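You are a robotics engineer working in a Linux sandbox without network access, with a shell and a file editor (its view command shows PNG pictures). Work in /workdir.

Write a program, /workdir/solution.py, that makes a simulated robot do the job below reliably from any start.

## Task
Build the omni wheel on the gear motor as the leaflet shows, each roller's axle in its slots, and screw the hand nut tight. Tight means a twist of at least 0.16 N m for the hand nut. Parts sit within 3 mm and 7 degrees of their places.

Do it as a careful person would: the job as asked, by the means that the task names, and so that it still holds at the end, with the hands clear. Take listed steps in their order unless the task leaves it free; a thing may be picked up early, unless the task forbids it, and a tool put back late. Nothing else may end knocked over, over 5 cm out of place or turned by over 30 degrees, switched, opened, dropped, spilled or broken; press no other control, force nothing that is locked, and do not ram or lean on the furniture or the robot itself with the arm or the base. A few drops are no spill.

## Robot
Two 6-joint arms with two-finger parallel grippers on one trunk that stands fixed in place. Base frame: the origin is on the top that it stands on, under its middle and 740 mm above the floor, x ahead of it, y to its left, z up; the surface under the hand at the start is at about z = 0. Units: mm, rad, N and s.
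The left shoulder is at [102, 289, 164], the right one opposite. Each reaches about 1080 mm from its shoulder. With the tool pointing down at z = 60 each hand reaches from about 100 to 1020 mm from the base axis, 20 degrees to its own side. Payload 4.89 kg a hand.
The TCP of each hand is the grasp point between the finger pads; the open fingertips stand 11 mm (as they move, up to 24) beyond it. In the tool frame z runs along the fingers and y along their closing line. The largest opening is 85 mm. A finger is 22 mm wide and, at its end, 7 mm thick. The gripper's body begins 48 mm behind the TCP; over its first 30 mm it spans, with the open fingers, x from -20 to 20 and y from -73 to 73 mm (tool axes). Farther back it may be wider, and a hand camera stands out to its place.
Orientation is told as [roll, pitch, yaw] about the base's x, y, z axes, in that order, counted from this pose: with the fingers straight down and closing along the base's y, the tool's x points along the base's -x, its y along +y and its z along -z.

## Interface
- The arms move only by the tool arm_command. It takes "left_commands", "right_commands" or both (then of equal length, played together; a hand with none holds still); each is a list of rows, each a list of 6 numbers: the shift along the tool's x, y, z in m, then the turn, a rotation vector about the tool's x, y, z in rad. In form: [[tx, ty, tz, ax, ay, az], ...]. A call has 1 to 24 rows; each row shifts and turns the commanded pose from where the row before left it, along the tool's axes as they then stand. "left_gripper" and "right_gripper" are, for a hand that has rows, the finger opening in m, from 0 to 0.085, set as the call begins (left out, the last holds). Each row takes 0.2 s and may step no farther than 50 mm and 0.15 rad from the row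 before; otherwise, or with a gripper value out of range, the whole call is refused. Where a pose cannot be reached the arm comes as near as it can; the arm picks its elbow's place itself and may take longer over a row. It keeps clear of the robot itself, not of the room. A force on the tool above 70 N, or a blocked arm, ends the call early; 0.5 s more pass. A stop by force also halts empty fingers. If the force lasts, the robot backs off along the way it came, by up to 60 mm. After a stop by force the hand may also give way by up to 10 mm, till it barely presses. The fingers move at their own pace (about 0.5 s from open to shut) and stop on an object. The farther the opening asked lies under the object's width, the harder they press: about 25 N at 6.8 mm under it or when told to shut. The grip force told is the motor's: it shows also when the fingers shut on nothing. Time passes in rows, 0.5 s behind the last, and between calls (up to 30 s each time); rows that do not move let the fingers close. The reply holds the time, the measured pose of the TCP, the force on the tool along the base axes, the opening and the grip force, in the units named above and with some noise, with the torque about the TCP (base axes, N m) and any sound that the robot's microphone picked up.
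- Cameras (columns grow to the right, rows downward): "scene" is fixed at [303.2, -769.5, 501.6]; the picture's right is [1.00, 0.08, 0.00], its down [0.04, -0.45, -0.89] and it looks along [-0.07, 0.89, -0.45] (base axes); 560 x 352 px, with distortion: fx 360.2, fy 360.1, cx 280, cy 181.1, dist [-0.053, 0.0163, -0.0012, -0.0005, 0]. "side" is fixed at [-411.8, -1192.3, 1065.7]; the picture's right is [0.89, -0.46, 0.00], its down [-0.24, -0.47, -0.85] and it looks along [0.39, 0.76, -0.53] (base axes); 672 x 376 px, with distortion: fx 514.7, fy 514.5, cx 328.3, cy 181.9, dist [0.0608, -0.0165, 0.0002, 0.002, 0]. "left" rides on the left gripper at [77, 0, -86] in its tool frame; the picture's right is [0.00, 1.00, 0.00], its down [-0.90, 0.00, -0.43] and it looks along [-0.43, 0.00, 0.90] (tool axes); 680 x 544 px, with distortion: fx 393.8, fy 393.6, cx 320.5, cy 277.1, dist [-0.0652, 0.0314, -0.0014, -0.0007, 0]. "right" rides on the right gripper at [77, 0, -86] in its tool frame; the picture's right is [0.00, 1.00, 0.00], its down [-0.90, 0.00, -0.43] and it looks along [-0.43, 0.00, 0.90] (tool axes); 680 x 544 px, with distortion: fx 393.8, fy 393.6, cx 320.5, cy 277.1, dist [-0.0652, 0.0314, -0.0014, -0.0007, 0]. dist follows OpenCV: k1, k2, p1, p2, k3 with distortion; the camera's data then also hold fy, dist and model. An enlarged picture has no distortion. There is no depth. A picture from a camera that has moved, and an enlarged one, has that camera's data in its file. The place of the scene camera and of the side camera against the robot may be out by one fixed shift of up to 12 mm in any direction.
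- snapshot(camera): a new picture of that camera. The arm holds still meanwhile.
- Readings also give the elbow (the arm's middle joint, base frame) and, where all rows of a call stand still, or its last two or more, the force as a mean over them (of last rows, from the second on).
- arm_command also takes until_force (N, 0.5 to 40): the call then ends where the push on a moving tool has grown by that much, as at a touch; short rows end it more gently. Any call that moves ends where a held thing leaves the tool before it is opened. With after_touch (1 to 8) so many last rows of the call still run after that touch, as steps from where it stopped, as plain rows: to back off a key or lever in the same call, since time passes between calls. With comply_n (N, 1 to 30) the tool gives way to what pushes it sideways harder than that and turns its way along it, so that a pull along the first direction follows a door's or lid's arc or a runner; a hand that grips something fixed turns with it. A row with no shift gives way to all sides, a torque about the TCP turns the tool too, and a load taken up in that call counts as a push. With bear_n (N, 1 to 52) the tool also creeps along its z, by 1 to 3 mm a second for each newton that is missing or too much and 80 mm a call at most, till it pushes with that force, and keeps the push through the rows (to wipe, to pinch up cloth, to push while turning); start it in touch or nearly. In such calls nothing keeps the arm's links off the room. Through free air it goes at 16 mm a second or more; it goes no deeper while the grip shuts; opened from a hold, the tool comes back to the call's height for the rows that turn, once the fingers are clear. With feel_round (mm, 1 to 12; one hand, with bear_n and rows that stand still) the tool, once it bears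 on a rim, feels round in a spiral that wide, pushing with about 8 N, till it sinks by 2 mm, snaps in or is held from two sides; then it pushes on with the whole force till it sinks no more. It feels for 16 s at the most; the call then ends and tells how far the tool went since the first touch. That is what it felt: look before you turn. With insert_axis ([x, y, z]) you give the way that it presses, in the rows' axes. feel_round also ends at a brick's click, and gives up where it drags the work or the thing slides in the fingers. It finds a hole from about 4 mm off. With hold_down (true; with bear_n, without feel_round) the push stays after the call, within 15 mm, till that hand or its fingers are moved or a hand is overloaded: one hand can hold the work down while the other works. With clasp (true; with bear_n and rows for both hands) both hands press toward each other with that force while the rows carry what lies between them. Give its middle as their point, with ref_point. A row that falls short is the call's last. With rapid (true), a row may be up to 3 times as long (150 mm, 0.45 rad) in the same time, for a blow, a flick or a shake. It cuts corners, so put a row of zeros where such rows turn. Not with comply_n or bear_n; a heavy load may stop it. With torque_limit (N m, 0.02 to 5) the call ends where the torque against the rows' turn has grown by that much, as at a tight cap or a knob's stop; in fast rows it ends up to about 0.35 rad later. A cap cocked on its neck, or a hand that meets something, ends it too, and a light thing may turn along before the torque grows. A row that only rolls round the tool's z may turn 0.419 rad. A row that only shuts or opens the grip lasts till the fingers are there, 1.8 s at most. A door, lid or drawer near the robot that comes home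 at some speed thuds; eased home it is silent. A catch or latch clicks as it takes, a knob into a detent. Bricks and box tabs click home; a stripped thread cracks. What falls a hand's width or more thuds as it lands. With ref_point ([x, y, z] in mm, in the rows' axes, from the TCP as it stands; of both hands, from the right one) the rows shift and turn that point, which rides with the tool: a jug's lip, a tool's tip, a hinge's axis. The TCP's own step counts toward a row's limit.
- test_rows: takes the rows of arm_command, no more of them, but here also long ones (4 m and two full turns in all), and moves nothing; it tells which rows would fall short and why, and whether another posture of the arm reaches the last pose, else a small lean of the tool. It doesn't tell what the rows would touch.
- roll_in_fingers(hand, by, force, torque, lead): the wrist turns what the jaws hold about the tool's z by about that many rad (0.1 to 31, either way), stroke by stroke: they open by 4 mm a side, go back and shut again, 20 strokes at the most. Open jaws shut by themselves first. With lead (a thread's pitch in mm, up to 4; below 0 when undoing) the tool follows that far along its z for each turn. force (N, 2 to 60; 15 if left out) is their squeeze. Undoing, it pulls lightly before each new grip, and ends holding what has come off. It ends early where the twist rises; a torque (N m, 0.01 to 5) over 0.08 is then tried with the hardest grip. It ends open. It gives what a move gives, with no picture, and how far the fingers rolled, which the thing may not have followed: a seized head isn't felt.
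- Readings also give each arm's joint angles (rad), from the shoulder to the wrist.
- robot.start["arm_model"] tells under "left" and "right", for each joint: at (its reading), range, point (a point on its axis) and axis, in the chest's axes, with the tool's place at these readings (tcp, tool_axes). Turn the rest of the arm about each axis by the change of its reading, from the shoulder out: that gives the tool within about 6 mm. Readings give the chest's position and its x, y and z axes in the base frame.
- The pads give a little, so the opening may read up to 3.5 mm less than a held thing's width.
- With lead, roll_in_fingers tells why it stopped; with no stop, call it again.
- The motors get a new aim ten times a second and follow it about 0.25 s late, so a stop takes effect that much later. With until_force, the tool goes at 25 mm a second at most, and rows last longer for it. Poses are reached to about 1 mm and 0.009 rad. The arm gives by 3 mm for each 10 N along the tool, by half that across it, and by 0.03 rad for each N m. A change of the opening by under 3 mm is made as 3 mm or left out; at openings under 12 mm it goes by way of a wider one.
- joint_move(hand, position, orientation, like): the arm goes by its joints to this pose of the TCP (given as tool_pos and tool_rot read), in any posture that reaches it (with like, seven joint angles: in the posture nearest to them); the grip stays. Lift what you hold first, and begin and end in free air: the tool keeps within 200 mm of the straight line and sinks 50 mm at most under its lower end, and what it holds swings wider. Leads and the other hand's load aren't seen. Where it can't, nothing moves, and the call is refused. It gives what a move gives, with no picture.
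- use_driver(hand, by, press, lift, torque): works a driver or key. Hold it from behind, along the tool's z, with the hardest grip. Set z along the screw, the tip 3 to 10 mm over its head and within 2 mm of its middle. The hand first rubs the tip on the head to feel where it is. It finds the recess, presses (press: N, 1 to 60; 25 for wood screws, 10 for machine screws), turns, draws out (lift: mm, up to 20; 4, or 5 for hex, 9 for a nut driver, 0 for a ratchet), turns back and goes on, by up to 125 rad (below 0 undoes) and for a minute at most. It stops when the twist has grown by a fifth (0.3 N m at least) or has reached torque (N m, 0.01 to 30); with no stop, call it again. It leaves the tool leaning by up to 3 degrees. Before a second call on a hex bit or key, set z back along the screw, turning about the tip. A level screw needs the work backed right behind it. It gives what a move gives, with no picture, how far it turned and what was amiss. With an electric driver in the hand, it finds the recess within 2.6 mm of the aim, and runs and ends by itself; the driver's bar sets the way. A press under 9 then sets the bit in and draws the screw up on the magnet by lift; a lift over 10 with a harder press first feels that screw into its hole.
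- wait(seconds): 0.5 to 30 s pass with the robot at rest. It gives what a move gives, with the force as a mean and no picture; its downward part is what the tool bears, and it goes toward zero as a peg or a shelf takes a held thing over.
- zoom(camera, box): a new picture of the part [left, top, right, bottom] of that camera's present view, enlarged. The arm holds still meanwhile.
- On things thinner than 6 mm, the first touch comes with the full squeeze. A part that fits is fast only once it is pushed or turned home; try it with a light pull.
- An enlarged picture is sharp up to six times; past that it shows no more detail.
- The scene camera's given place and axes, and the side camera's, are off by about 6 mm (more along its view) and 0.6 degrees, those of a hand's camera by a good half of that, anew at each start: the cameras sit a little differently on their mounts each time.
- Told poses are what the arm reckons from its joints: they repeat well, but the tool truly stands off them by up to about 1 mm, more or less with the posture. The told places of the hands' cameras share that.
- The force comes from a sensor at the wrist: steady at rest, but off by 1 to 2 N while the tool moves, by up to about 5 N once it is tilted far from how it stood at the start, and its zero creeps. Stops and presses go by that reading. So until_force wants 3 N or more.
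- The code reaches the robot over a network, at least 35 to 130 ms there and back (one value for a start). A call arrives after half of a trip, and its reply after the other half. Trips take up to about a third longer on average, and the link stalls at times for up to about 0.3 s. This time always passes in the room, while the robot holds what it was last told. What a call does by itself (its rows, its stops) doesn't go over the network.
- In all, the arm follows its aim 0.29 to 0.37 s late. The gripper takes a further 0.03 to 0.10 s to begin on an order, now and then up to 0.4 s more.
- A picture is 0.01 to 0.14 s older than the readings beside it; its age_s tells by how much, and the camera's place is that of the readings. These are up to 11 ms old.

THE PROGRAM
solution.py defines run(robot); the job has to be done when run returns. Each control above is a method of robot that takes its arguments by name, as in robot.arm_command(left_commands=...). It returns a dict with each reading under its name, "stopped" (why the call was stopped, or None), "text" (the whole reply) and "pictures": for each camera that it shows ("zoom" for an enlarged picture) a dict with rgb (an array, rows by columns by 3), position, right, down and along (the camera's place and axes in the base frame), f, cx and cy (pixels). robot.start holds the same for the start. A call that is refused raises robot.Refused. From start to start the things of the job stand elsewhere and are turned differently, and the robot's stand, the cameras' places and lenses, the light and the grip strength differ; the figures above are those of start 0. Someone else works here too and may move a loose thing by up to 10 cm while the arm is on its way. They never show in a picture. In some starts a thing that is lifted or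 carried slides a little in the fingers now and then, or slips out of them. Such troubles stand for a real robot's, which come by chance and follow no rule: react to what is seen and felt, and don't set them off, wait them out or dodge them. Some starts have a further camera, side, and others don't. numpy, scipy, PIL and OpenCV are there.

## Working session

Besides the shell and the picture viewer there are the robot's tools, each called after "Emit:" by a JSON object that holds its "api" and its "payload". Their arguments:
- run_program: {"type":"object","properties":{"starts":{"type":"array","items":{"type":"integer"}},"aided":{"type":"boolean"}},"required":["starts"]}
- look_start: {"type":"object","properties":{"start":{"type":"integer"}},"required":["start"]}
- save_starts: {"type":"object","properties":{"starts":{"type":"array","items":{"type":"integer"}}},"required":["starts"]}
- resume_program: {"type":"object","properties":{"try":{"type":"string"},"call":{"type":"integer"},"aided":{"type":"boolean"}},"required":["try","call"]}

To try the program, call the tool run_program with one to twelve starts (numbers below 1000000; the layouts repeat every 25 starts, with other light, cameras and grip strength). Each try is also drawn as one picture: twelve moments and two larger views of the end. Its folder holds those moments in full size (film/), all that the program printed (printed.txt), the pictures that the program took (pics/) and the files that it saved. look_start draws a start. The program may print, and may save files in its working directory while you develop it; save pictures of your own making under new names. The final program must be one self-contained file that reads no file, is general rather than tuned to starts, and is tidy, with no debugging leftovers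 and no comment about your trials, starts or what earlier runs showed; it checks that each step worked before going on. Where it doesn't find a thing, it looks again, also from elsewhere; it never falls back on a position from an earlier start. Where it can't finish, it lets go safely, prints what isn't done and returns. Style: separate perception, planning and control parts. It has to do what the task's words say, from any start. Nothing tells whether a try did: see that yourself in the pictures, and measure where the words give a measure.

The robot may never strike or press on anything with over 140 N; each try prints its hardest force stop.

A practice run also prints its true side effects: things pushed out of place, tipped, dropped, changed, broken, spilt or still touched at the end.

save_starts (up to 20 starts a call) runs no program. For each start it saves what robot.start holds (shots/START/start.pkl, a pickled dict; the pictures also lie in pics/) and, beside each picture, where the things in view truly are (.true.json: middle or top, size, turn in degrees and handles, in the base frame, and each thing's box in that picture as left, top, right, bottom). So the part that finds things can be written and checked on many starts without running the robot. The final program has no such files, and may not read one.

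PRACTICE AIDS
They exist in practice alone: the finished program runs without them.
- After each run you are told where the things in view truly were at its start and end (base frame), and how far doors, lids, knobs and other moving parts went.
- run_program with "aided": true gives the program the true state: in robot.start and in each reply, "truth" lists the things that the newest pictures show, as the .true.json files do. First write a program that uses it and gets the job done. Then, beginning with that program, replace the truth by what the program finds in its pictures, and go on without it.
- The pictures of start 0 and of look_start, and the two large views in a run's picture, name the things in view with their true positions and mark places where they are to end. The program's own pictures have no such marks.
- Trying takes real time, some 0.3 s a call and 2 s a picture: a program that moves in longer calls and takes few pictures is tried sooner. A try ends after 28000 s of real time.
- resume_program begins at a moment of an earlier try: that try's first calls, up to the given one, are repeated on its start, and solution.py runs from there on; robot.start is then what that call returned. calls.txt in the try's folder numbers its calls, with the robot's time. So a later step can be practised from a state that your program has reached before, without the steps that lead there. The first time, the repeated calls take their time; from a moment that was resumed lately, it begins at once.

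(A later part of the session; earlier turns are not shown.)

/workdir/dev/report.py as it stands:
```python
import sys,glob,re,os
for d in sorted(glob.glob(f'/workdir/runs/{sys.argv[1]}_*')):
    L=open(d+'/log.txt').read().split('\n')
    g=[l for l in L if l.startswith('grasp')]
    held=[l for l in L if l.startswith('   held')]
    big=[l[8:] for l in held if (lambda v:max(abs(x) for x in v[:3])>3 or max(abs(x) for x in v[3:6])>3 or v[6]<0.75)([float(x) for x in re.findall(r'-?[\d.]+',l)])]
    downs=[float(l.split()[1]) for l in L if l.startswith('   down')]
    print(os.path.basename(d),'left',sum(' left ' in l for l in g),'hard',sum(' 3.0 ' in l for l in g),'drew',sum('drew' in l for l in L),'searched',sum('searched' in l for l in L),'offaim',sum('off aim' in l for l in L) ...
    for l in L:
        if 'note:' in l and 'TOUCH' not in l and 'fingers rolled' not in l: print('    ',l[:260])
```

Emit:
{"api": "run_program", "payload": {"starts": [1,2,3,6,7,8,9,11,13,14,16,18]}}

```text
start 1: the program ran to its end; ended at 648 s after 314 calls; force stops 0; side effects: none; picture: runs/018_start1/film.png
truly, at the start (base frame, mm): blue spoke plate middle [271.0, 426.0, 7.0], turned -94.0 degrees; roller middle [152.0, 299.0, 20.0], turned -114.0 degrees; roller middle [131.0, 251.0, 20.0], turned -114.0 degrees; roller middle [110.0, 203.0, 20.0], turned -114.0 degrees; roller middle [89.0, 156.0, 20.0], turned -114.0 degrees; roller middle [69.0, 108.0, 20.0], turned -114.0 degrees; white spoke plate middle [372.0, 193.0, 15.0], turned -58.0 degrees; roller middle [210.0, -61.0, 20.0], turned -105.0 degrees; roller middle [196.0, -112.0, 20.0], turned -105.0 degrees; roller middle [183.0, -162.0, 20.0], turned -105.0 degrees; roller middle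 [170.0, -212.0, 20.0], turned -105.0 degrees; roller middle [157.0, -264.0, 20.0], turned -105.0 degrees; green spoke plate middle [402.0, -56.0, 5.0], turned -113.0 degrees; hand nut middle [417.0, -227.0, 10.0], turned 78.0 degrees; leaflet middle [645.0, 75.0, 133.0], turned -88.0 degrees
truly, at the end (base frame, mm): blue spoke plate middle [267.0, 81.0, 53.0], turned -18.0 degrees; roller middle [235.0, 32.0, 85.0], turned -126.0 degrees; roller middle [270.0, 140.0, 85.0], turned 90.0 degrees; roller middle [327.0, 61.0, 56.0], turned 162.0 degrees; roller middle [214.0, 61.0, 56.0], turned 18.0 degrees; roller middle [235.0, 128.0, 56.0], turned -54.0 degrees; white spoke plate middle [270.0, 80.0, 75.0], turned -90.0 degrees; roller middle [306.0, 129.0, 56.0], turned -126.0 degrees; roller middle [269.0, 21.0, 56.0], turned 90.0 degrees; roller middle [328.0, 98.0, 85.0], turned 18.0 degrees; roller middle [213.0, 99.0, 85.0], turned -18.0 degrees; roller middle [305.0, 31.0, 85.0], turned -54.0 degrees; green spoke plate middle [270.0, 77.0, 94.0], turned -90.0 degrees; hand nut middle [270.0, 80.0, 109.0], turned -144.0 degrees
[call 313] Done: the wheel is built and its hand nut is tight.

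start 2: the program ran to its end; ended at 744 s after 352 calls; force stops 0; side effects: none; picture: runs/018_start2/film.png
truly, at the start (base frame, mm): blue spoke plate middle [443.0, 483.0, 7.0], turned -127.0 degrees; roller middle [249.0, 385.0, 20.0], turned -95.0 degrees; roller middle [245.0, 333.0, 20.0], turned -95.0 degrees; roller middle [241.0, 281.0, 20.0], turned -95.0 degrees; roller middle [236.0, 229.0, 20.0], turned -95.0 degrees; roller middle [232.0, 177.0, 20.0], turned -95.0 degrees; white spoke plate middle [392.0, 230.0, 15.0], turned 171.0 degrees; roller middle [144.0, 28.0, 20.0], turned -85.0 degrees; roller middle [149.0, -24.0, 20.0], turned -85.0 degrees; roller middle [154.0, -76.0, 20.0], turned -85.0 degrees; roller middle [158.0, -127.0, 20.0], turned -85.0 degrees; roller middle [164.0, -181.0, 20.0], turned -85.0 degrees; green spoke plate middle [320.0, -209.0, 5.0], turned 159.0 degrees; hand nut middle [175.0, -270.0, 10.0], turned -167.0 degrees; leaflet middle [627.0, 94.0, 133.0], turned -87.0 degrees
truly, at the end (base frame, mm): blue spoke plate middle [272.0, 77.0, 53.0], turned 126.0 degrees; roller middle [305.0, 31.0, 85.0], turned -54.0 degrees; roller middle [327.0, 99.0, 85.0], turned 18.0 degrees; roller middle [269.0, 140.0, 85.0], turned -90.0 degrees; roller middle [213.0, 60.0, 56.0], turned 18.0 degrees; roller middle [269.0, 20.0, 56.0], turned -90.0 degrees; white spoke plate middle [270.0, 80.0, 75.0], turned -162.0 degrees; roller middle [304.0, 129.0, 56.0], turned -126.0 degrees; roller middle [326.0, 61.0, 56.0], turned -18.0 degrees; roller middle [235.0, 129.0, 56.0], turned 126.0 degrees; roller middle [235.0, 32.0, 85.0], turned -126.0 degrees; roller middle [213.0, 98.0, 85.0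], turned -18.0 degrees; green spoke plate middle [267.0, 79.0, 94.0], turned -162.0 degrees; hand nut middle [270.0, 80.0, 109.0], turned -12.0 degrees
[call 301] Looking again: the hand nut has to be taken anew to go to its place.
[call 351] Done: the wheel is built and its hand nut is tight.

start 3: the program ran to its end; ended at 692 s after 327 calls; force stops 0; side effects: none; picture: runs/018_start3/film.png
truly, at the start (base frame, mm): blue spoke plate middle [442.0, 476.0, 7.0], turned 76.0 degrees; roller middle [131.0, 291.0, 20.0], turned -94.0 degrees; roller middle [127.0, 239.0, 20.0], turned -94.0 degrees; roller middle [123.0, 187.0, 20.0], turned -94.0 degrees; roller middle [120.0, 135.0, 20.0], turned -94.0 degrees; roller middle [116.0, 83.0, 20.0], turned -94.0 degrees; white spoke plate middle [406.0, 188.0, 15.0], turned 25.0 degrees; roller middle [270.0, -27.0, 20.0], turned -94.0 degrees; roller middle [267.0, -79.0, 20.0], turned -94.0 degrees; roller middle [263.0, -131.0, 20.0], turned -94.0 degrees; roller middle [260.0, -183.0, 20.0], turned -94.0 degrees; roller middle [256.0, -236.0, 20.0], turned -94.0 degrees; green spoke plate middle [420.0, -189.0, 5.0], turned 1.0 degrees; hand nut middle [21.0, -147.0, 10.0], turned 46.0 degrees; leaflet middle [632.0, 35.0, 133.0], turned -93.0 degrees; roller holder middle [263.0, -132.0, 11.0], turned -94.0 degrees
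truly, at the end (base frame, mm): blue spoke plate middle [268.0, 77.0, 53.0], turned 55.0 degrees; roller middle [327.0, 101.0, 85.0], turned 19.0 degrees; roller middle [236.0, 31.0, 85.0], turned 55.0 degrees; roller middle [272.0, 20.0, 56.0], turned 91.0 degrees; roller middle [327.0, 62.0, 56.0], turned 163.0 degrees; roller middle [214.0, 60.0, 56.0], turned -161.0 degrees; white spoke plate middle [270.0, 80.0, 75.0], turned 55.0 degrees; roller middle [305.0, 128.0, 56.0], turned 55.0 degrees; roller middle [234.0, 128.0, 56.0], turned -53.0 degrees; roller middle [269.0, 140.0, 85.0], turned -89.0 degrees; roller middle [213.0, 98.0, 85.0], turned -17.0 degrees; roller middle [306.0, 33.0, 85.0], turned -53.0 degrees; green spoke plate middle [272.0, 83.0, 94.0], turned 55.0 degrees; hand nut middle [270.0, 80.0, 109.0], turned 146.0 degrees
[call 326] Done: the wheel is built and its hand nut is tight.

start 6: the program ran to its end; ended at 804 s after 422 calls; force stops 0; side effects: none; picture: runs/018_start6/film.png
truly, at the start (base frame, mm): blue spoke plate middle [328.0, 478.0, 7.0], turned -109.0 degrees; roller middle [121.0, 308.0, 20.0], turned -81.0 degrees; roller middle [129.0, 257.0, 20.0], turned -81.0 degrees; roller middle [137.0, 205.0, 20.0], turned -81.0 degrees; roller middle [145.0, 154.0, 20.0], turned -81.0 degrees; roller middle [153.0, 102.0, 20.0], turned -81.0 degrees; white spoke plate middle [397.0, 218.0, 15.0], turned -104.0 degrees; roller middle [169.0, 6.0, 20.0], turned -94.0 degrees; roller middle [165.0, -46.0, 20.0], turned -94.0 degrees; roller middle [161.0, -98.0, 20.0], turned -94.0 degrees; roller middle [157.0, -150.0, 20.0], turned -94.0 degrees; roller middle [153.0, -203.0, 20.0],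 turned -94.0 degrees; green spoke plate middle [384.0, -28.0, 5.0], turned 146.0 degrees; hand nut middle [259.0, -283.0, 10.0], turned -76.0 degrees; leaflet middle [633.0, 107.0, 133.0], turned -92.0 degrees; roller holder middle [161.0, -98.0, 11.0], turned -94.0 degrees
truly, at the end (base frame, mm): blue spoke plate middle [270.0, 83.0, 53.0], turned -90.0 degrees; roller middle [328.0, 98.0, 85.0], turned 19.0 degrees; roller middle [235.0, 32.0, 85.0], turned -126.0 degrees; roller middle [269.0, 20.0, 56.0], turned -90.0 degrees; roller middle [327.0, 61.0, 56.0], turned -18.0 degrees; roller middle [306.0, 128.0, 56.0], turned 54.0 degrees; white spoke plate middle [270.0, 80.0, 75.0], turned -89.0 degrees; roller middle [213.0, 61.0, 56.0], turned -162.0 degrees; roller middle [235.0, 128.0, 56.0], turned -54.0 degrees; roller middle [269.0, 140.0, 85.0], turned -89.0 degrees; roller middle [213.0, 97.0, 85.0], turned -17.0 degrees; roller middle [305.0, 32.0, 85.0], turned -54.0 degrees; green spoke plate middle [267.0, 79.0, 94.0], turned -162.0 degrees; hand nut middle [270.0, 80.0, 109.0], turned 73.0 degrees
[call 165] Looking again: the white plate slipped out of the fingers.
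[call 313] Looking again: the green plate slipped out of the fingers.
[call 371] Looking again: the hand nut has to be taken anew to go to its place.
[call 421] Done: the wheel is built and its hand nut is tight.

start 7: the program ran to its end; ended at 688 s after 323 calls; force stops 0; side effects: none; picture: runs/018_start7/film.png
truly, at the start (base frame, mm): blue spoke plate middle [473.0, 430.0, 7.0], turned -2.0 degrees; roller middle [176.0, 339.0, 20.0], turned -104.0 degrees; roller middle [164.0, 288.0, 20.0], turned -104.0 degrees; roller middle [152.0, 238.0, 20.0], turned -104.0 degrees; roller middle [139.0, 187.0, 20.0], turned -104.0 degrees; roller middle [127.0, 137.0, 20.0], turned -104.0 degrees; white spoke plate middle [352.0, 241.0, 15.0], turned -94.0 degrees; roller middle [105.0, -21.0, 20.0], turned -59.0 degrees; roller middle [132.0, -65.0, 20.0], turned -59.0 degrees; roller middle [159.0, -109.0, 20.0], turned -59.0 degrees; roller middle [186.0, -154.0, 20.0], turned -59.0 degrees; roller middle [214.0, -200.0, 20.0], turned -59.0 degrees; green spoke plate middle [388.0, -73.0, 5.0], turned -93.0 degrees; hand nut middle [314.0, -336.0, 10.0], turned -170.0 degrees; leaflet middle [641.0, -56.0, 133.0], turned -92.0 degrees; roller holder middle [159.0, -110.0, 11.0], turned -59.0 degrees
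truly, at the end (base frame, mm): blue spoke plate middle [268.0, 77.0, 53.0], turned 54.0 degrees; roller middle [213.0, 99.0, 85.0], turned 161.0 degrees; roller middle [233.0, 33.0, 85.0], turned -127.0 degrees; roller middle [235.0, 128.0, 56.0], turned 126.0 degrees; roller middle [213.0, 61.0, 56.0], turned -162.0 degrees; roller middle [306.0, 128.0, 56.0], turned 54.0 degrees; white spoke plate middle [270.0, 80.0, 75.0], turned -91.0 degrees; roller middle [327.0, 62.0, 56.0], turned -18.0 degrees; roller middle [270.0, 20.0, 56.0], turned -90.0 degrees; roller middle [270.0, 140.0, 85.0], turned -91.0 degrees; roller middle [327.0, 99.0, 85.0], turned -163.0 degrees; roller middle [304.0, 31.0, 85.0], turned -55.0 degrees; green spoke plate middle [270.0, 77.0, 94.0], turned -91.0 degrees; hand nut middle [270.0, 80.0, 109.0], turned 12.0 degrees
[call 322] Done: the wheel is built and its hand nut is tight.

start 8: the program ran to its end; ended at 726 s after 334 calls; force stops 0; side effects: none; picture: runs/018_start8/film.png
truly, at the start (base frame, mm): blue spoke plate middle [307.0, 489.0, 7.0], turned -124.0 degrees; roller middle [144.0, 322.0, 20.0], turned -106.0 degrees; roller middle [130.0, 272.0, 20.0], turned -106.0 degrees; roller middle [115.0, 222.0, 20.0], turned -106.0 degrees; roller middle [101.0, 172.0, 20.0], turned -106.0 degrees; roller middle [87.0, 122.0, 20.0], turned -106.0 degrees; white spoke plate middle [334.0, 267.0, 15.0], turned -93.0 degrees; roller middle [143.0, -64.0, 20.0], turned -66.0 degrees; roller middle [164.0, -111.0, 20.0], turned -66.0 degrees; roller middle [186.0, -159.0, 20.0], turned -66.0 degrees; roller middle [207.0, -206.0, 20.0], turned -66.0 degrees; roller middle [229.0, -255.0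, 20.0], turned -66.0 degrees; green spoke plate middle [396.0, 37.0, 5.0], turned -9.0 degrees; hand nut middle [314.0, -348.0, 10.0], turned -72.0 degrees; leaflet middle [607.0, 99.0, 133.0], turned -86.0 degrees
truly, at the end (base frame, mm): blue spoke plate middle [273.0, 81.0, 53.0], turned -162.0 degrees; roller middle [327.0, 99.0, 85.0], turned -162.0 degrees; roller middle [271.0, 140.0, 85.0], turned -90.0 degrees; roller middle [235.0, 128.0, 56.0], turned 126.0 degrees; roller middle [213.0, 62.0, 56.0], turned -162.0 degrees; roller middle [306.0, 128.0, 56.0], turned -126.0 degrees; white spoke plate middle [270.0, 80.0, 75.0], turned -90.0 degrees; roller middle [326.0, 61.0, 56.0], turned -18.0 degrees; roller middle [270.0, 21.0, 56.0], turned -90.0 degrees; roller middle [235.0, 32.0, 85.0], turned -126.0 degrees; roller middle [213.0, 98.0, 85.0], turned -18.0 degrees; roller middle [305.0, 31.0, 85.0], turned -54.0 degrees; green spoke plate middle [273.0, 79.0, 94.0], turned -18.0 degrees; hand nut middle [270.0, 80.0, 109.0], turned 145.0 degrees
[call 332] Done: the wheel is built and its hand nut is tight.

start 9: the program ran to its end; ended at 937 s after 475 calls; force stops 0; side effects: none; picture: runs/018_start9/film.png
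truly, at the start (base frame, mm): blue spoke plate middle [335.0, 359.0, 7.0], turned -172.0 degrees; roller middle [189.0, 362.0, 20.0], turned -101.0 degrees; roller middle [179.0, 311.0, 20.0], turned -101.0 degrees; roller middle [169.0, 260.0, 20.0], turned -101.0 degrees; roller middle [159.0, 209.0, 20.0], turned -101.0 degrees; roller middle [149.0, 158.0, 20.0], turned -101.0 degrees; white spoke plate middle [418.0, 135.0, 15.0], turned -92.0 degrees; roller middle [98.0, 79.0, 20.0], turned -89.0 degrees; roller middle [99.0, 27.0, 20.0], turned -89.0 degrees; roller middle [100.0, -25.0, 20.0], turned -89.0 degrees; roller middle [101.0, -77.0, 20.0], turned -89.0 degrees; roller middle [101.0, -131.0, 20.0], turned -89.0 degrees; green spoke plate middle [436.0, -160.0, 5.0], turned -116.0 degrees; hand nut middle [343.0, -327.0, 10.0], turned -64.0 degrees; leaflet middle [624.0, 177.0, 133.0], turned -84.0 degrees
truly, at the end (base frame, mm): blue spoke plate middle [273.0, 81.0, 53.0], turned -162.0 degrees; roller middle [214.0, 99.0, 85.0], turned 161.0 degrees; roller middle [235.0, 32.0, 85.0], turned 53.0 degrees; roller middle [270.0, 20.0, 56.0], turned 90.0 degrees; roller middle [213.0, 61.0, 56.0], turned -162.0 degrees; roller middle [306.0, 128.0, 56.0], turned 54.0 degrees; white spoke plate middle [270.0, 80.0, 75.0], turned -91.0 degrees; roller middle [327.0, 61.0, 56.0], turned -18.0 degrees; roller middle [235.0, 128.0, 56.0], turned 126.0 degrees; roller middle [305.0, 31.0, 85.0], turned -55.0 degrees; roller middle [272.0, 139.0, 85.0], turned -91.0 degrees; roller middle [327.0, 97.0, 85.0], turned -163.0 degrees; green spoke plate middle [270.0, 77.0, 94.0], turned -91.0 degrees; hand nut middle [270.0, 80.0, 109.0], turned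 124.0 degrees
[call 139] Looking again: the roller isn't where it was seen.
[call 158] Looking again: the roller isn't where it was seen.
[call 177] Looking again: the roller isn't where it was seen.
[call 196] Looking again: the roller isn't where it was seen.
[call 215] Looking again: the roller isn't where it was seen.
[call 358] Looking again: neither hand can get at the roller.
[call 380] Looking again: the roller isn't where it was seen.
[call 474] Done: the wheel is built and its hand nut is tight.

start 11: the program ran to its end; ended at 740 s after 365 calls; force stops 0; side effects: none; picture: runs/018_start11/film.png
truly, at the start (base frame, mm): blue spoke plate middle [475.0, 483.0, 7.0], turned 73.0 degrees; roller middle [211.0, 312.0, 20.0], turned -114.0 degrees; roller middle [190.0, 265.0, 20.0], turned -114.0 degrees; roller middle [168.0, 217.0, 20.0], turned -114.0 degrees; roller middle [147.0, 170.0, 20.0], turned -114.0 degrees; roller middle [125.0, 123.0, 20.0], turned -114.0 degrees; white spoke plate middle [389.0, 215.0, 15.0], turned -31.0 degrees; roller middle [135.0, -18.0, 20.0], turned -62.0 degrees; roller middle [160.0, -64.0, 20.0], turned -62.0 degrees; roller middle [185.0, -109.0, 20.0], turned -62.0 degrees; roller middle [210.0, -155.0, 20.0], turned -62.0 degrees; roller middle [235.0, -202.0, 20.0], turned -62.0 degrees; green spoke plate middle [398.0, -39.0, 5.0], turned 85.0 degrees; hand nut middle [300.0, -372.0, 10.0], turned -146.0 degrees; leaflet middle [628.0, 67.0, 133.0], turned -84.0 degrees; roller holder middle [185.0, -110.0, 11.0], turned -62.0 degrees
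truly, at the end (base frame, mm): blue spoke plate middle [267.0, 81.0, 53.0], turned -19.0 degrees; roller middle [327.0, 98.0, 85.0], turned 17.0 degrees; roller middle [271.0, 140.0, 85.0], turned 89.0 degrees; roller middle [305.0, 128.0, 56.0], turned 53.0 degrees; roller middle [235.0, 128.0, 56.0], turned 125.0 degrees; roller middle [326.0, 60.0, 56.0], turned 162.0 degrees; white spoke plate middle [270.0, 80.0, 75.0], turned -19.0 degrees; roller middle [270.0, 20.0, 56.0], turned 89.0 degrees; roller middle [213.0, 61.0, 56.0], turned 17.0 degrees; roller middle [234.0, 32.0, 85.0], turned 53.0 degrees; roller middle [213.0, 99.0, 85.0], turned -19.0 degrees; roller middle [303.0, 31.0, 85.0], turned -55.0 degrees; green spoke plate middle [268.0, 83.0, 94.0], turned 125.0 degrees; hand nut middle [270.0, 80.0, 109.0], turned 72.0 degrees
[call 314] Looking again: the hand nut has to be taken anew to go to its place.
[call 364] Done: the wheel is built and its hand nut is tight.

start 13: the program ran to its end; ended at 631 s after 311 calls; force stops 0; side effects: none; picture: runs/018_start13/film.png
truly, at the start (base frame, mm): blue spoke plate middle [319.0, 368.0, 7.0], turned 88.0 degrees; roller middle [95.0, 310.0, 20.0], turned -69.0 degrees; roller middle [113.0, 261.0, 20.0], turned -69.0 degrees; roller middle [132.0, 213.0, 20.0], turned -69.0 degrees; roller middle [151.0, 164.0, 20.0], turned -69.0 degrees; roller middle [169.0, 116.0, 20.0], turned -69.0 degrees; white spoke plate middle [374.0, 134.0, 15.0], turned 88.0 degrees; roller middle [114.0, -67.0, 20.0], turned -94.0 degrees; roller middle [110.0, -119.0, 20.0], turned -94.0 degrees; roller middle [106.0, -171.0, 20.0], turned -94.0 degrees; roller middle [103.0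, -223.0, 20.0], turned -94.0 degrees; roller middle [99.0, -276.0, 20.0], turned -94.0 degrees; green spoke plate middle [402.0, -121.0, 5.0], turned 69.0 degrees; hand nut middle [269.0, -139.0, 10.0], turned -76.0 degrees; leaflet middle [646.0, -97.0, 133.0], turned -89.0 degrees
truly, at the end (base frame, mm): blue spoke plate middle [268.0, -23.0, 53.0], turned 54.0 degrees; roller middle [304.0, -69.0, 85.0], turned -55.0 degrees; roller middle [213.0, -1.0, 85.0], turned -19.0 degrees; roller middle [234.0, -68.0, 85.0], turned -126.0 degrees; roller middle [235.0, 28.0, 56.0], turned -55.0 degrees; roller middle [213.0, -39.0, 56.0], turned 17.0 degrees; white spoke plate middle [270.0, -20.0, 75.0], turned 125.0 degrees; roller middle [305.0, 28.0, 56.0], turned -126.0 degrees; roller middle [326.0, -39.0, 56.0], turned -18.0 degrees; roller middle [269.0, -80.0, 56.0], turned -90.0 degrees; roller middle [271.0, 40.0, 85.0], turned -91.0 degrees; roller middle [327.0, -1.0, 85.0], turned -163.0 degrees; green spoke plate middle [272.0, -17.0, 94.0], turned 54.0 degrees; hand nut middle [270.0, -20.0, 109.0], turned 72.0 degrees
[call 310] Done: the wheel is built and its hand nut is tight.

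start 14: the program ran to its end; ended at 624 s after 316 calls; force stops 0; side effects: none; picture: runs/018_start14/film.png
truly, at the start (base frame, mm): blue spoke plate middle [366.0, 424.0, 7.0], turned -95.0 degrees; roller middle [184.0, 406.0, 20.0], turned -86.0 degrees; roller middle [188.0, 354.0, 20.0], turned -86.0 degrees; roller middle [192.0, 302.0, 20.0], turned -86.0 degrees; roller middle [196.0, 250.0, 20.0], turned -86.0 degrees; roller middle [199.0, 198.0, 20.0], turned -86.0 degrees; white spoke plate middle [401.0, 159.0, 15.0], turned -35.0 degrees; roller middle [150.0, -48.0, 20.0], turned -87.0 degrees; roller middle [153.0, -100.0, 20.0], turned -87.0 degrees; roller middle [155.0, -152.0, 20.0], turned -87.0 degrees; roller middle [158.0, -204.0, 20.0], turned -87.0 degrees; roller middle [160.0, -257.0, 20.0], turned -87.0 degrees; green spoke plate middle [449.0, -263.0, 5.0], turned 111.0 degrees; hand nut middle [188.0, 30.0, 10.0], turned 128.0 degrees; leaflet middle [646.0, 136.0, 133.0], turned -89.0 degrees
truly, at the end (base frame, mm): blue spoke plate middle [267.0, 81.0, 53.0], turned -18.0 degrees; roller middle [213.0, 99.0, 85.0], turned 161.0 degrees; roller middle [235.0, 31.0, 85.0], turned -127.0 degrees; roller middle [269.0, 20.0, 56.0], turned -90.0 degrees; roller middle [327.0, 60.0, 56.0], turned -18.0 degrees; roller middle [305.0, 128.0, 56.0], turned -126.0 degrees; white spoke plate middle [270.0, 80.0, 75.0], turned -19.0 degrees; roller middle [214.0, 61.0, 56.0], turned 18.0 degrees; roller middle [235.0, 128.0, 56.0], turned -54.0 degrees; roller middle [271.0, 139.0, 85.0], turned -91.0 degrees; roller middle [327.0, 96.0, 85.0], turned 17.0 degrees; roller middle [304.0, 30.0, 85.0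], turned -54.0 degrees; green spoke plate middle [272.0, 82.0, 94.0], turned 53.0 degrees; hand nut middle [270.0, 80.0, 109.0], turned -71.0 degrees
[call 315] Done: the wheel is built and its hand nut is tight.

start 16: the program ran to its end; ended at 739 s after 365 calls; force stops 0; side effects: none; picture: runs/018_start16/film.png
truly, at the start (base frame, mm): blue spoke plate middle [350.0, 424.0, 7.0], turned -28.0 degrees; roller middle [185.0, 287.0, 20.0], turned -98.0 degrees; roller middle [178.0, 236.0, 20.0], turned -98.0 degrees; roller middle [171.0, 184.0, 20.0], turned -98.0 degrees; roller middle [164.0, 133.0, 20.0], turned -98.0 degrees; roller middle [157.0, 81.0, 20.0], turned -98.0 degrees; white spoke plate middle [419.0, 167.0, 15.0], turned 13.0 degrees; roller middle [235.0, -90.0, 20.0], turned -90.0 degrees; roller middle [235.0, -142.0, 20.0], turned -90.0 degrees; roller middle [235.0, -194.0, 20.0], turned -90.0 degrees; roller middle [235.0, -246.0, 20.0], turned -90.0 degrees; roller middle [235.0, -300.0, 20.0], turned -90.0 degrees; green spoke plate middle [395.0, -100.0, 5.0], turned -49.0 degrees; hand nut middle [140.0, -289.0, 10.0], turned -123.0 degrees; leaflet middle [638.0, 136.0, 133.0], turned -92.0 degrees
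truly, at the end (base frame, mm): blue spoke plate middle [268.0, 27.0, 53.0], turned 55.0 degrees; roller middle [327.0, 49.0, 85.0], turned -162.0 degrees; roller middle [270.0, 90.0, 85.0], turned 90.0 degrees; roller middle [270.0, -29.0, 56.0], turned 91.0 degrees; roller middle [327.0, 12.0, 56.0], turned 163.0 degrees; roller middle [304.0, 79.0, 56.0], turned -125.0 degrees; white spoke plate middle [270.0, 30.0, 75.0], turned 54.0 degrees; roller middle [213.0, 11.0, 56.0], turned 18.0 degrees; roller middle [235.0, 78.0, 56.0], turned 127.0 degrees; roller middle [235.0, -19.0, 85.0], turned 54.0 degrees; roller middle [213.0, 48.0, 85.0], turned -17.0 degrees; roller middle [306.0, -19.0, 85.0], turned -54.0 degrees; green spoke plate middle [273.0, 29.0, 94.0], turned -18.0 degrees; hand nut middle [270.0, 30.0, 109.0], turned 0.0 degrees
[call 287] Looking again: the fingers met something at the hand nut.
[call 314] Looking again: the hand nut has to be taken anew to go to its place.
[call 364] Done: the wheel is built and its hand nut is tight.

start 18: the program ran to its end; ended at 400 s after 256 calls; force stops 0; side effects: omni roller low2 is still touched; picture: runs/018_start18/film.png
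truly, at the start (base frame, mm): blue spoke plate middle [445.0, 463.0, 7.0], turned 3.0 degrees; roller middle [208.0, 498.0, 20.0], turned -98.0 degrees; roller middle [201.0, 446.0, 20.0], turned -98.0 degrees; roller middle [194.0, 395.0, 20.0], turned -98.0 degrees; roller middle [187.0, 343.0, 20.0], turned -98.0 degrees; roller middle [180.0, 292.0, 20.0], turned -98.0 degrees; white spoke plate middle [398.0, 252.0, 15.0], turned -58.0 degrees; roller middle [120.0, 115.0, 20.0], turned -74.0 degrees; roller middle [135.0, 65.0, 20.0], turned -74.0 degrees; roller middle [150.0, 15.0, 20.0], turned -74.0 degrees; roller middle [164.0, -34.0, 20.0], turned -74.0 degrees; roller middle [180.0, -86.0, 20.0], turned -74.0 degrees; green spoke plate middle [403.0, -16.0, 5.0], turned -57.0 degrees; hand nut middle [36.0, -120.0, 10.0], turned 30.0 degrees; leaflet middle [628.0, 107.0, 133.0], turned -91.0 degrees; drive wheel middle [335.0, 1040.0, 18.0], turned -90.0 degrees
truly, at the end (base frame, mm): blue spoke plate middle [267.0, 131.0, 53.0], turned -18.0 degrees; roller middle [208.0, 499.0, 20.0], turned -98.0 degrees; roller middle [201.0, 447.0, 20.0], turned -98.0 degrees; roller middle [194.0, 396.0, 36.0], turned -98.0 degrees; roller middle [271.0, 190.0, 85.0], turned 90.0 degrees; roller middle [305.0, 179.0, 56.0], turned -127.0 degrees; white spoke plate middle [270.0, 130.0, 75.0], turned -90.0 degrees; roller middle [236.0, 179.0, 56.0], turned 126.0 degrees; roller middle [327.0, 111.0, 56.0], turned -18.0 degrees; roller middle [270.0, 70.0, 56.0], turned 90.0 degrees; roller middle [214.0, 111.0, 56.0], turned 18.0 degrees; roller middle [235.0, 81.0, 85.0], turned 54.0 degrees; green spoke plate middle [403.0, -16.0, 5.0], turned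 -57.0 degrees; hand nut middle [36.0, -120.0, 10.0], turned 30.0 degrees; roller holder middle [194.0, 396.0, 11.0], turned -98.0 degrees; roller holder middle [149.0, 16.0, 11.0], turned -74.0 degrees
[call 229] Looking again: the right arm didn't get where it was sent (out of reach).
[call 230] Looking again: the right arm didn't get where it was sent (out of reach).
[call 231] Looking again: the right arm didn't get where it was sent (out of reach).
[call 232] Looking again: the right arm didn't get where it was sent (out of reach).
[call 233] Looking again: the right arm didn't get where it was sent (out of reach).
[call 234] Looking again: the right arm didn't get where it was sent (out of reach).
[call 235] Looking again: the right arm didn't get where it was sent (out of reach).
[call 236] Looking again: the right arm didn't get where it was sent (out of reach).
[call 237] Looking again: the right arm didn't get where it was sent (out of reach).
[call 238] Looking again: the right arm didn't get where it was sent (out of reach).
[call 239] Looking again: the right arm didn't get where it was sent (out of reach).
[call 240] Looking again: the right arm didn't get where it was sent (out of reach).
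[call 241] Looking again: the right arm didn't get where it was sent (out of reach).
[call 242] Looking again: the right arm didn't get where it was sent (out of reach).
[call 243] Looking again: the right arm didn't get where it was sent (out of reach).
[call 244] Looking again: the right arm didn't get where it was sent (out of reach).
[call 245] Looking again: the right arm didn't get where it was sent (out of reach).
[call 246] Looking again: the right arm didn't get where it was sent (out of reach).
[call 247] Looking again: the right arm didn't get where it was sent (out of reach).
[call 248] Looking again: the right arm didn't get where it was sent (out of reach).
[call 249] Looking again: the right arm didn't get where it was sent (out of reach).
[call 250] Looking again: the right arm didn't get where it was sent (out of reach).
[call 251] Looking again: the right arm didn't get where it was sent (out of reach).
[call 252] Looking again: the right arm didn't get where it was sent (out of reach).
[call 253] Looking again: the right arm didn't get where it was sent (out of reach).
[call 253] Not done, as too much went wrong. Still to be fitted: green plate (1), roller (3), hand nut (1).
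[call 254] While withdrawing: the right arm didn't get where it was sent (out of reach).
[call 255] While withdrawing: the right arm didn't get where it was sent (out of reach).
[call 256] While withdrawing: the right arm didn't get where it was sent (out of reach).
```

```bash
cd /workdir; ls; wc -l src/*.py; python3 dev/report.py 018 | head -150
```

```text
dev
old
pics
runs
shots
solution.py
src
start0
v
  193 src/a_head.py
  220 src/b_models.py
   70 src/b_z_dev.py
  154 src/c1_fit.py
  195 src/c2_find.py
  217 src/d_plan.py
  201 src/e_control.py
  447 src/f_job.py
 1697 total
018_start1 left 0 hard 0 drew 0 searched 0 offaim 0 downs>2 [] held [] nut ["'(270.0 79.3 99.4 | 0.0 0"]
018_start11 left 1 hard 0 drew 0 searched 1 offaim 0 downs>2 [] held [] nut ["'(269.7 80.4 99.7 | 0.0 0"]
018_start13 left 0 hard 0 drew 1 searched 0 offaim 0 downs>2 [] held ['(-1.0 1.5 -4.6 | 0.1 -0.6 0.1) 0.88 1'] nut ["'(269.6 -20.1 100.1 | 0.0"]
018_start14 left 0 hard 0 drew 0 searched 1 offaim 0 downs>2 [] held [] nut ["'(269.8 79.6 99.2 | 0.0 0"]
018_start16 left 0 hard 2 drew 0 searched 0 offaim 0 downs>2 [] held [] nut ["'(269.6 30.4 98.5 | 0.0 0"]
        note: 462.4 right hand out of reach, approached as far as the arm can: row 11 (row 11: the arm would meet the robot's body; short by 3.0 mm and 0.0 rad) | at (147.4 -284.2 30.5 | -0.1 23.1 38.7) [-0.6 -1.5 -1.2] [0.15, -0.02, -0.03] 44.8
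018_start18 left 1 hard 0 drew 0 searched 0 offaim 29 downs>2 [] held [] nut []
        note: 376.3 right hand out of reach, approached as far as the arm can: row 3 (row 3: the arm would meet the other arm; short by 6.0 mm and 0.0 rad) | at (193.9 394.4 52.6 | -7.1 -0.1 172.4) [ 0.1 -0.3 -0.6] [0.04, 0.01, -0.01] 27.7
        note: 377.2 right hand out of reach, approached as far as the arm can: row 1 (row 1: the arm would meet the other arm; short by 9.0 mm and 0.0 rad) | at (193.9 394.4 52.5 | -7.1 -0.1 172.4) [ 0.1 -0.4 -0.6] [0.06, 0.01, -0.01] 27.7
        note: 378.1 right hand out of reach, approached as far as the arm can: row 1 (row 1: the arm would meet the other arm; short by 9.0 mm and 0.0 rad) | at (193.9 394.4 52.5 | -7.1 -0.1 172.4) [ 0.2  0.  -0.7] [0.01, 0.02, 0.0] 27.7
        note: 378.9 right hand out of reach, approached as far as the arm can: row 1 (row 1: the arm would meet the other arm; short by 9.0 mm and 0.0 rad) | at (193.9 394.4 52.5 | -7.1 -0.1 172.4) [ 0.  -0.4 -0.6] [0.06, 0.01, -0.01] 27.7
        note: 379.8 right hand out of reach, approached as far as the arm can: row 1 (row 1: the arm would meet the other arm; short by 9.0 mm and 0.0 rad) | at (193.9 394.4 52.5 | -7.1 -0.1 172.4) [ 0.   0.1 -0.3] [-0.01, -0.01, -0.01] 27.7
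        note: 380.7 right hand out of reach, approached as far as the arm can: row 1 (row 1: the arm would meet the other arm; short by 9.0 mm and 0.0 rad) | at (193.9 394.4 52.5 | -7.1 -0.1 172.4) [ 0.1  0.  -0.6] [0.01, 0.01, 0.0] 27.7
        note: 381.6 right hand out of reach, approached as far as the arm can: row 1 (row 1: the arm would meet the other arm; short by 9.0 mm and 0.0 rad) | at (193.9 394.4 52.5 | -7.1 -0.1 172.4) [-0.2 -0.1 -0.4] [0.02, -0.04, -0.02] 27.7
        note: 382.5 right hand out of reach, approached as far as the arm can: row 1 (row 1: the arm would meet the other arm; short by 9.0 mm and 0.0 rad) | at (193.9 394.4 52.5 | -7.1 -0.1 172.4) [ 0.5  0.2 -0.4] [-0.03, 0.06, 0.01] 27.7
        note: 383.4 right hand out of reach, approached as far as the arm can: row 1 (row 1: the arm would meet the other arm; short by 9.0 mm and 0.0 rad) | at (193.9 394.4 52.5 | -7.1 -0.1 172.4) [ 0.2  0.1 -0.3] [-0.02, 0.03, -0.01] 27.7
        note: 384.3 right hand out of reach, approached as far as the arm can: row 1 (row 1: the arm would meet the other arm; short by 9.0 mm and 0.0 rad) | at (193.9 394.4 52.5 | -7.1 -0.1 172.4) [ 0.1 -0.2 -0.4] [0.03, 0.01, 0.0] 27.7
        note: 385.2 right hand out of reach, approached as far as the arm can: row 1 (row 1: the arm would meet the other arm; short by 9.0 mm and 0.0 rad) | at (193.9 394.4 52.5 | -7.1 -0.1 172.4) [ 0.   0.  -0.8] [0.01, 0.0, -0.01] 27.7
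        note: 386.1 right hand out of reach, approached as far as the arm can: row 1 (row 1: the arm would meet the other arm; short by 9.0 mm and 0.0 rad) | at (193.9 394.4 52.5 | -7.1 -0.1 172.4) [ 0.4 -0.1 -0.5] [0.02, 0.05, 0.0] 27.7
        note: 386.9 right hand out of reach, approached as far as the arm can: row 1 (row 1: the arm would meet the other arm; short by 9.0 mm and 0.0 rad) | at (193.9 394.4 52.5 | -7.1 -0.1 172.4) [ 0.3 -0.1 -0.2] [0.01, 0.04, 0.0] 27.7
        note: 387.8 right hand out of reach, approached as far as the arm can: row 1 (row 1: the arm would meet the other arm; short by 9.0 mm and 0.0 rad) | at (193.9 394.4 52.5 | -7.1 -0.1 172.4) [ 0.1  0.2 -0.4] [-0.03, 0.02, -0.01] 27.7
        note: 388.7 right hand out of reach, approached as far as the arm can: row 1 (row 1: the arm would meet the other arm; short by 9.0 mm and 0.0 rad) | at (193.9 394.4 52.5 | -7.1 -0.1 172.4) [-0.1  0.  -0.2] [-0.01, -0.02, -0.01] 27.7
        note: 389.6 right hand out of reach, approached as far as the arm can: row 1 (row 1: the arm would meet the other arm; short by 9.0 mm and 0.0 rad) | at (193.9 394.4 52.5 | -7.1 -0.1 172.4) [ 0.2 -0.2 -0.4] [0.02, 0.02, 0.0] 27.7
        note: 390.5 right hand out of reach, approached as far as the arm can: row 1 (row 1: the arm would meet the other arm; short by 9.0 mm and 0.0 rad) | at (193.9 394.4 52.5 | -7.1 -0.1 172.4) [ 0.1 -0.2 -0.4] [0.03, 0.01, 0.0] 27.7
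        note: 391.4 right hand out of reach, approached as far as the arm can: row 1 (row 1: the arm would meet the other arm; short by 9.0 mm and 0.0 rad) | at (193.9 394.4 52.5 | -7.1 -0.1 172.4) [ 0.1 -0.2 -0.5] [0.03, 0.01, 0.0] 27.7
        note: 392.3 right hand out of reach, approached as far as the arm can: row 1 (row 1: the arm would meet the other arm; short by 9.0 mm and 0.0 rad) | at (193.9 394.4 52.5 | -7.1 -0.1 172.4) [ 0.  -0.1 -0.2] [0.0, -0.01, -0.01] 27.7
        note: 393.2 right hand out of reach, approached as far as the arm can: row 1 (row 1: the arm would meet the other arm; short by 9.0 mm and 0.0 rad) | at (193.9 394.4 52.5 | -7.1 -0.1 172.4) [-0.1  0.  -0.3] [0.0, -0.02, -0.01] 27.7
        note: 394.1 right hand out of reach, approached as far as the arm can: row 1 (row 1: the arm would meet the other arm; short by 9.0 mm and 0.0 rad) | at (193.9 394.4 52.5 | -7.1 -0.1 172.4) [ 0.  -0.3 -0.4] [0.05, 0.0, -0.01] 27.7
        note: 394.9 right hand out of reach, approached as far as the arm can: row 1 (row 1: the arm would meet the other arm; short by 9.0 mm and 0.0 rad) | at (193.9 394.4 52.5 | -7.1 -0.1 172.4) [ 0.2  0.  -0.4] [0.01, 0.03, 0.0] 27.7
        note: 395.8 right hand out of reach, approached as far as the arm can: row 1 (row 1: the arm would meet the other arm; short by 9.0 mm and 0.0 rad) | at (193.9 394.4 52.5 | -7.1 -0.1 172.4) [ 0.1 -0.2 -0.5] [0.03, 0.01, 0.0] 27.7
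        note: 396.7 right hand out of reach, approached as far as the arm can: row 1 (row 1: the arm would meet the other arm; short by 9.0 mm and 0.0 rad) | at (193.9 394.4 52.5 | -7.1 -0.1 172.4) [ 0.2 -0.2 -0.4] [0.04, 0.02, 0.0] 27.7
        note: 397.6 right hand out of reach, approached as far as the arm can: row 1 (row 1: the arm would meet the other arm; short by 9.0 mm and 0.0 rad) | at (193.9 394.4 52.5 | -7.1 -0.1 172.4) [ 0.2  0.  -0.7] [0.0, 0.03, 0.0] 27.7
        note: 398.5 right hand out of reach, approached as far as the arm can: row 1 (row 1: the arm would meet the other arm; short by 9.0 mm and 0.0 rad) | at (193.9 394.4 52.5 | -7.1 -0.1 172.4) [ 0.1 -0.3 -0.4] [0.04, 0.01, 0.0] 27.7
        note: 399.4 right hand out of reach, approached as far as the arm can: row 1 (row 1: the arm would meet the other arm; short by 9.0 mm and 0.0 rad) | at (193.9 394.4 52.5 | -7.1 -0.1 172.4) [ 0.3  0.1 -0.2] [-0.02, 0.03, 0.0] 27.7
        note: 400.3 right hand out of reach, approached as far as the arm can: row 1 (row 1: the arm would meet the other arm; short by 9.0 mm and 0.0 rad) | at (193.9 394.4 52.5 | -7.1 -0.1 172.4) [ 0.   0.  -0.2] [-0.01, 0.0, -0.01] 27.7
018_start2 left 1 hard 0 drew 0 searched 0 offaim 1 downs>2 [] held [] nut ["'(270.0 79.6 98.6 | 0.0 0"]
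018_start3 left 1 hard 0 drew 0 searched 0 offaim 1 downs>2 [3.5] held [] nut ["'(270.1 80.0 100.2 | 0.0 "]
018_start6 left 1 hard 0 drew 1 searched 0 offaim 0 downs>2 [] held ['(0.6 -0.2 -0.8 | 0.2 -3.7 0.1) 0.95 1'] nut ["'(269.6 79.6 98.8 | 0.0 0"]
        note: 279.6 stopped in row 7 (right hand): the held thing left the tool; the commanded pose is now the measured one | at (426.1 242.9 94.5 | -0.0 -0.2 39.6) [-0.9  0.1  0. ] [-0.03, -0.13, 0.0] 0.0
        note: 495.7 stopped in row 6 (right hand): the held thing left the tool; the commanded pose is now the measured one | at (421.7 -29.5 77.7 | 0.0 -0.1 2.4) [-0.4  0.2  0. ] [-0.02, -0.07, -0.04] 0.0
018_start7 left 1 hard 0 drew 0 searched 0 offaim 2 downs>2 [] held [] nut ["'(270.3 80.0 99.7 | 0.0 0"]
018_start8 left 1 hard 0 drew 0 searched 0 offaim 2 downs>2 [] held [] nut ["'(270.2 80.0 99.2 | 0.0 0"]
018_start9 left 0 hard 1 drew 0 searched 1 offaim 1 downs>2 [3.5, 3.3, 3.1] held [] nut ["'(270.2 78.3 99.0 | 0.0 0"]
```

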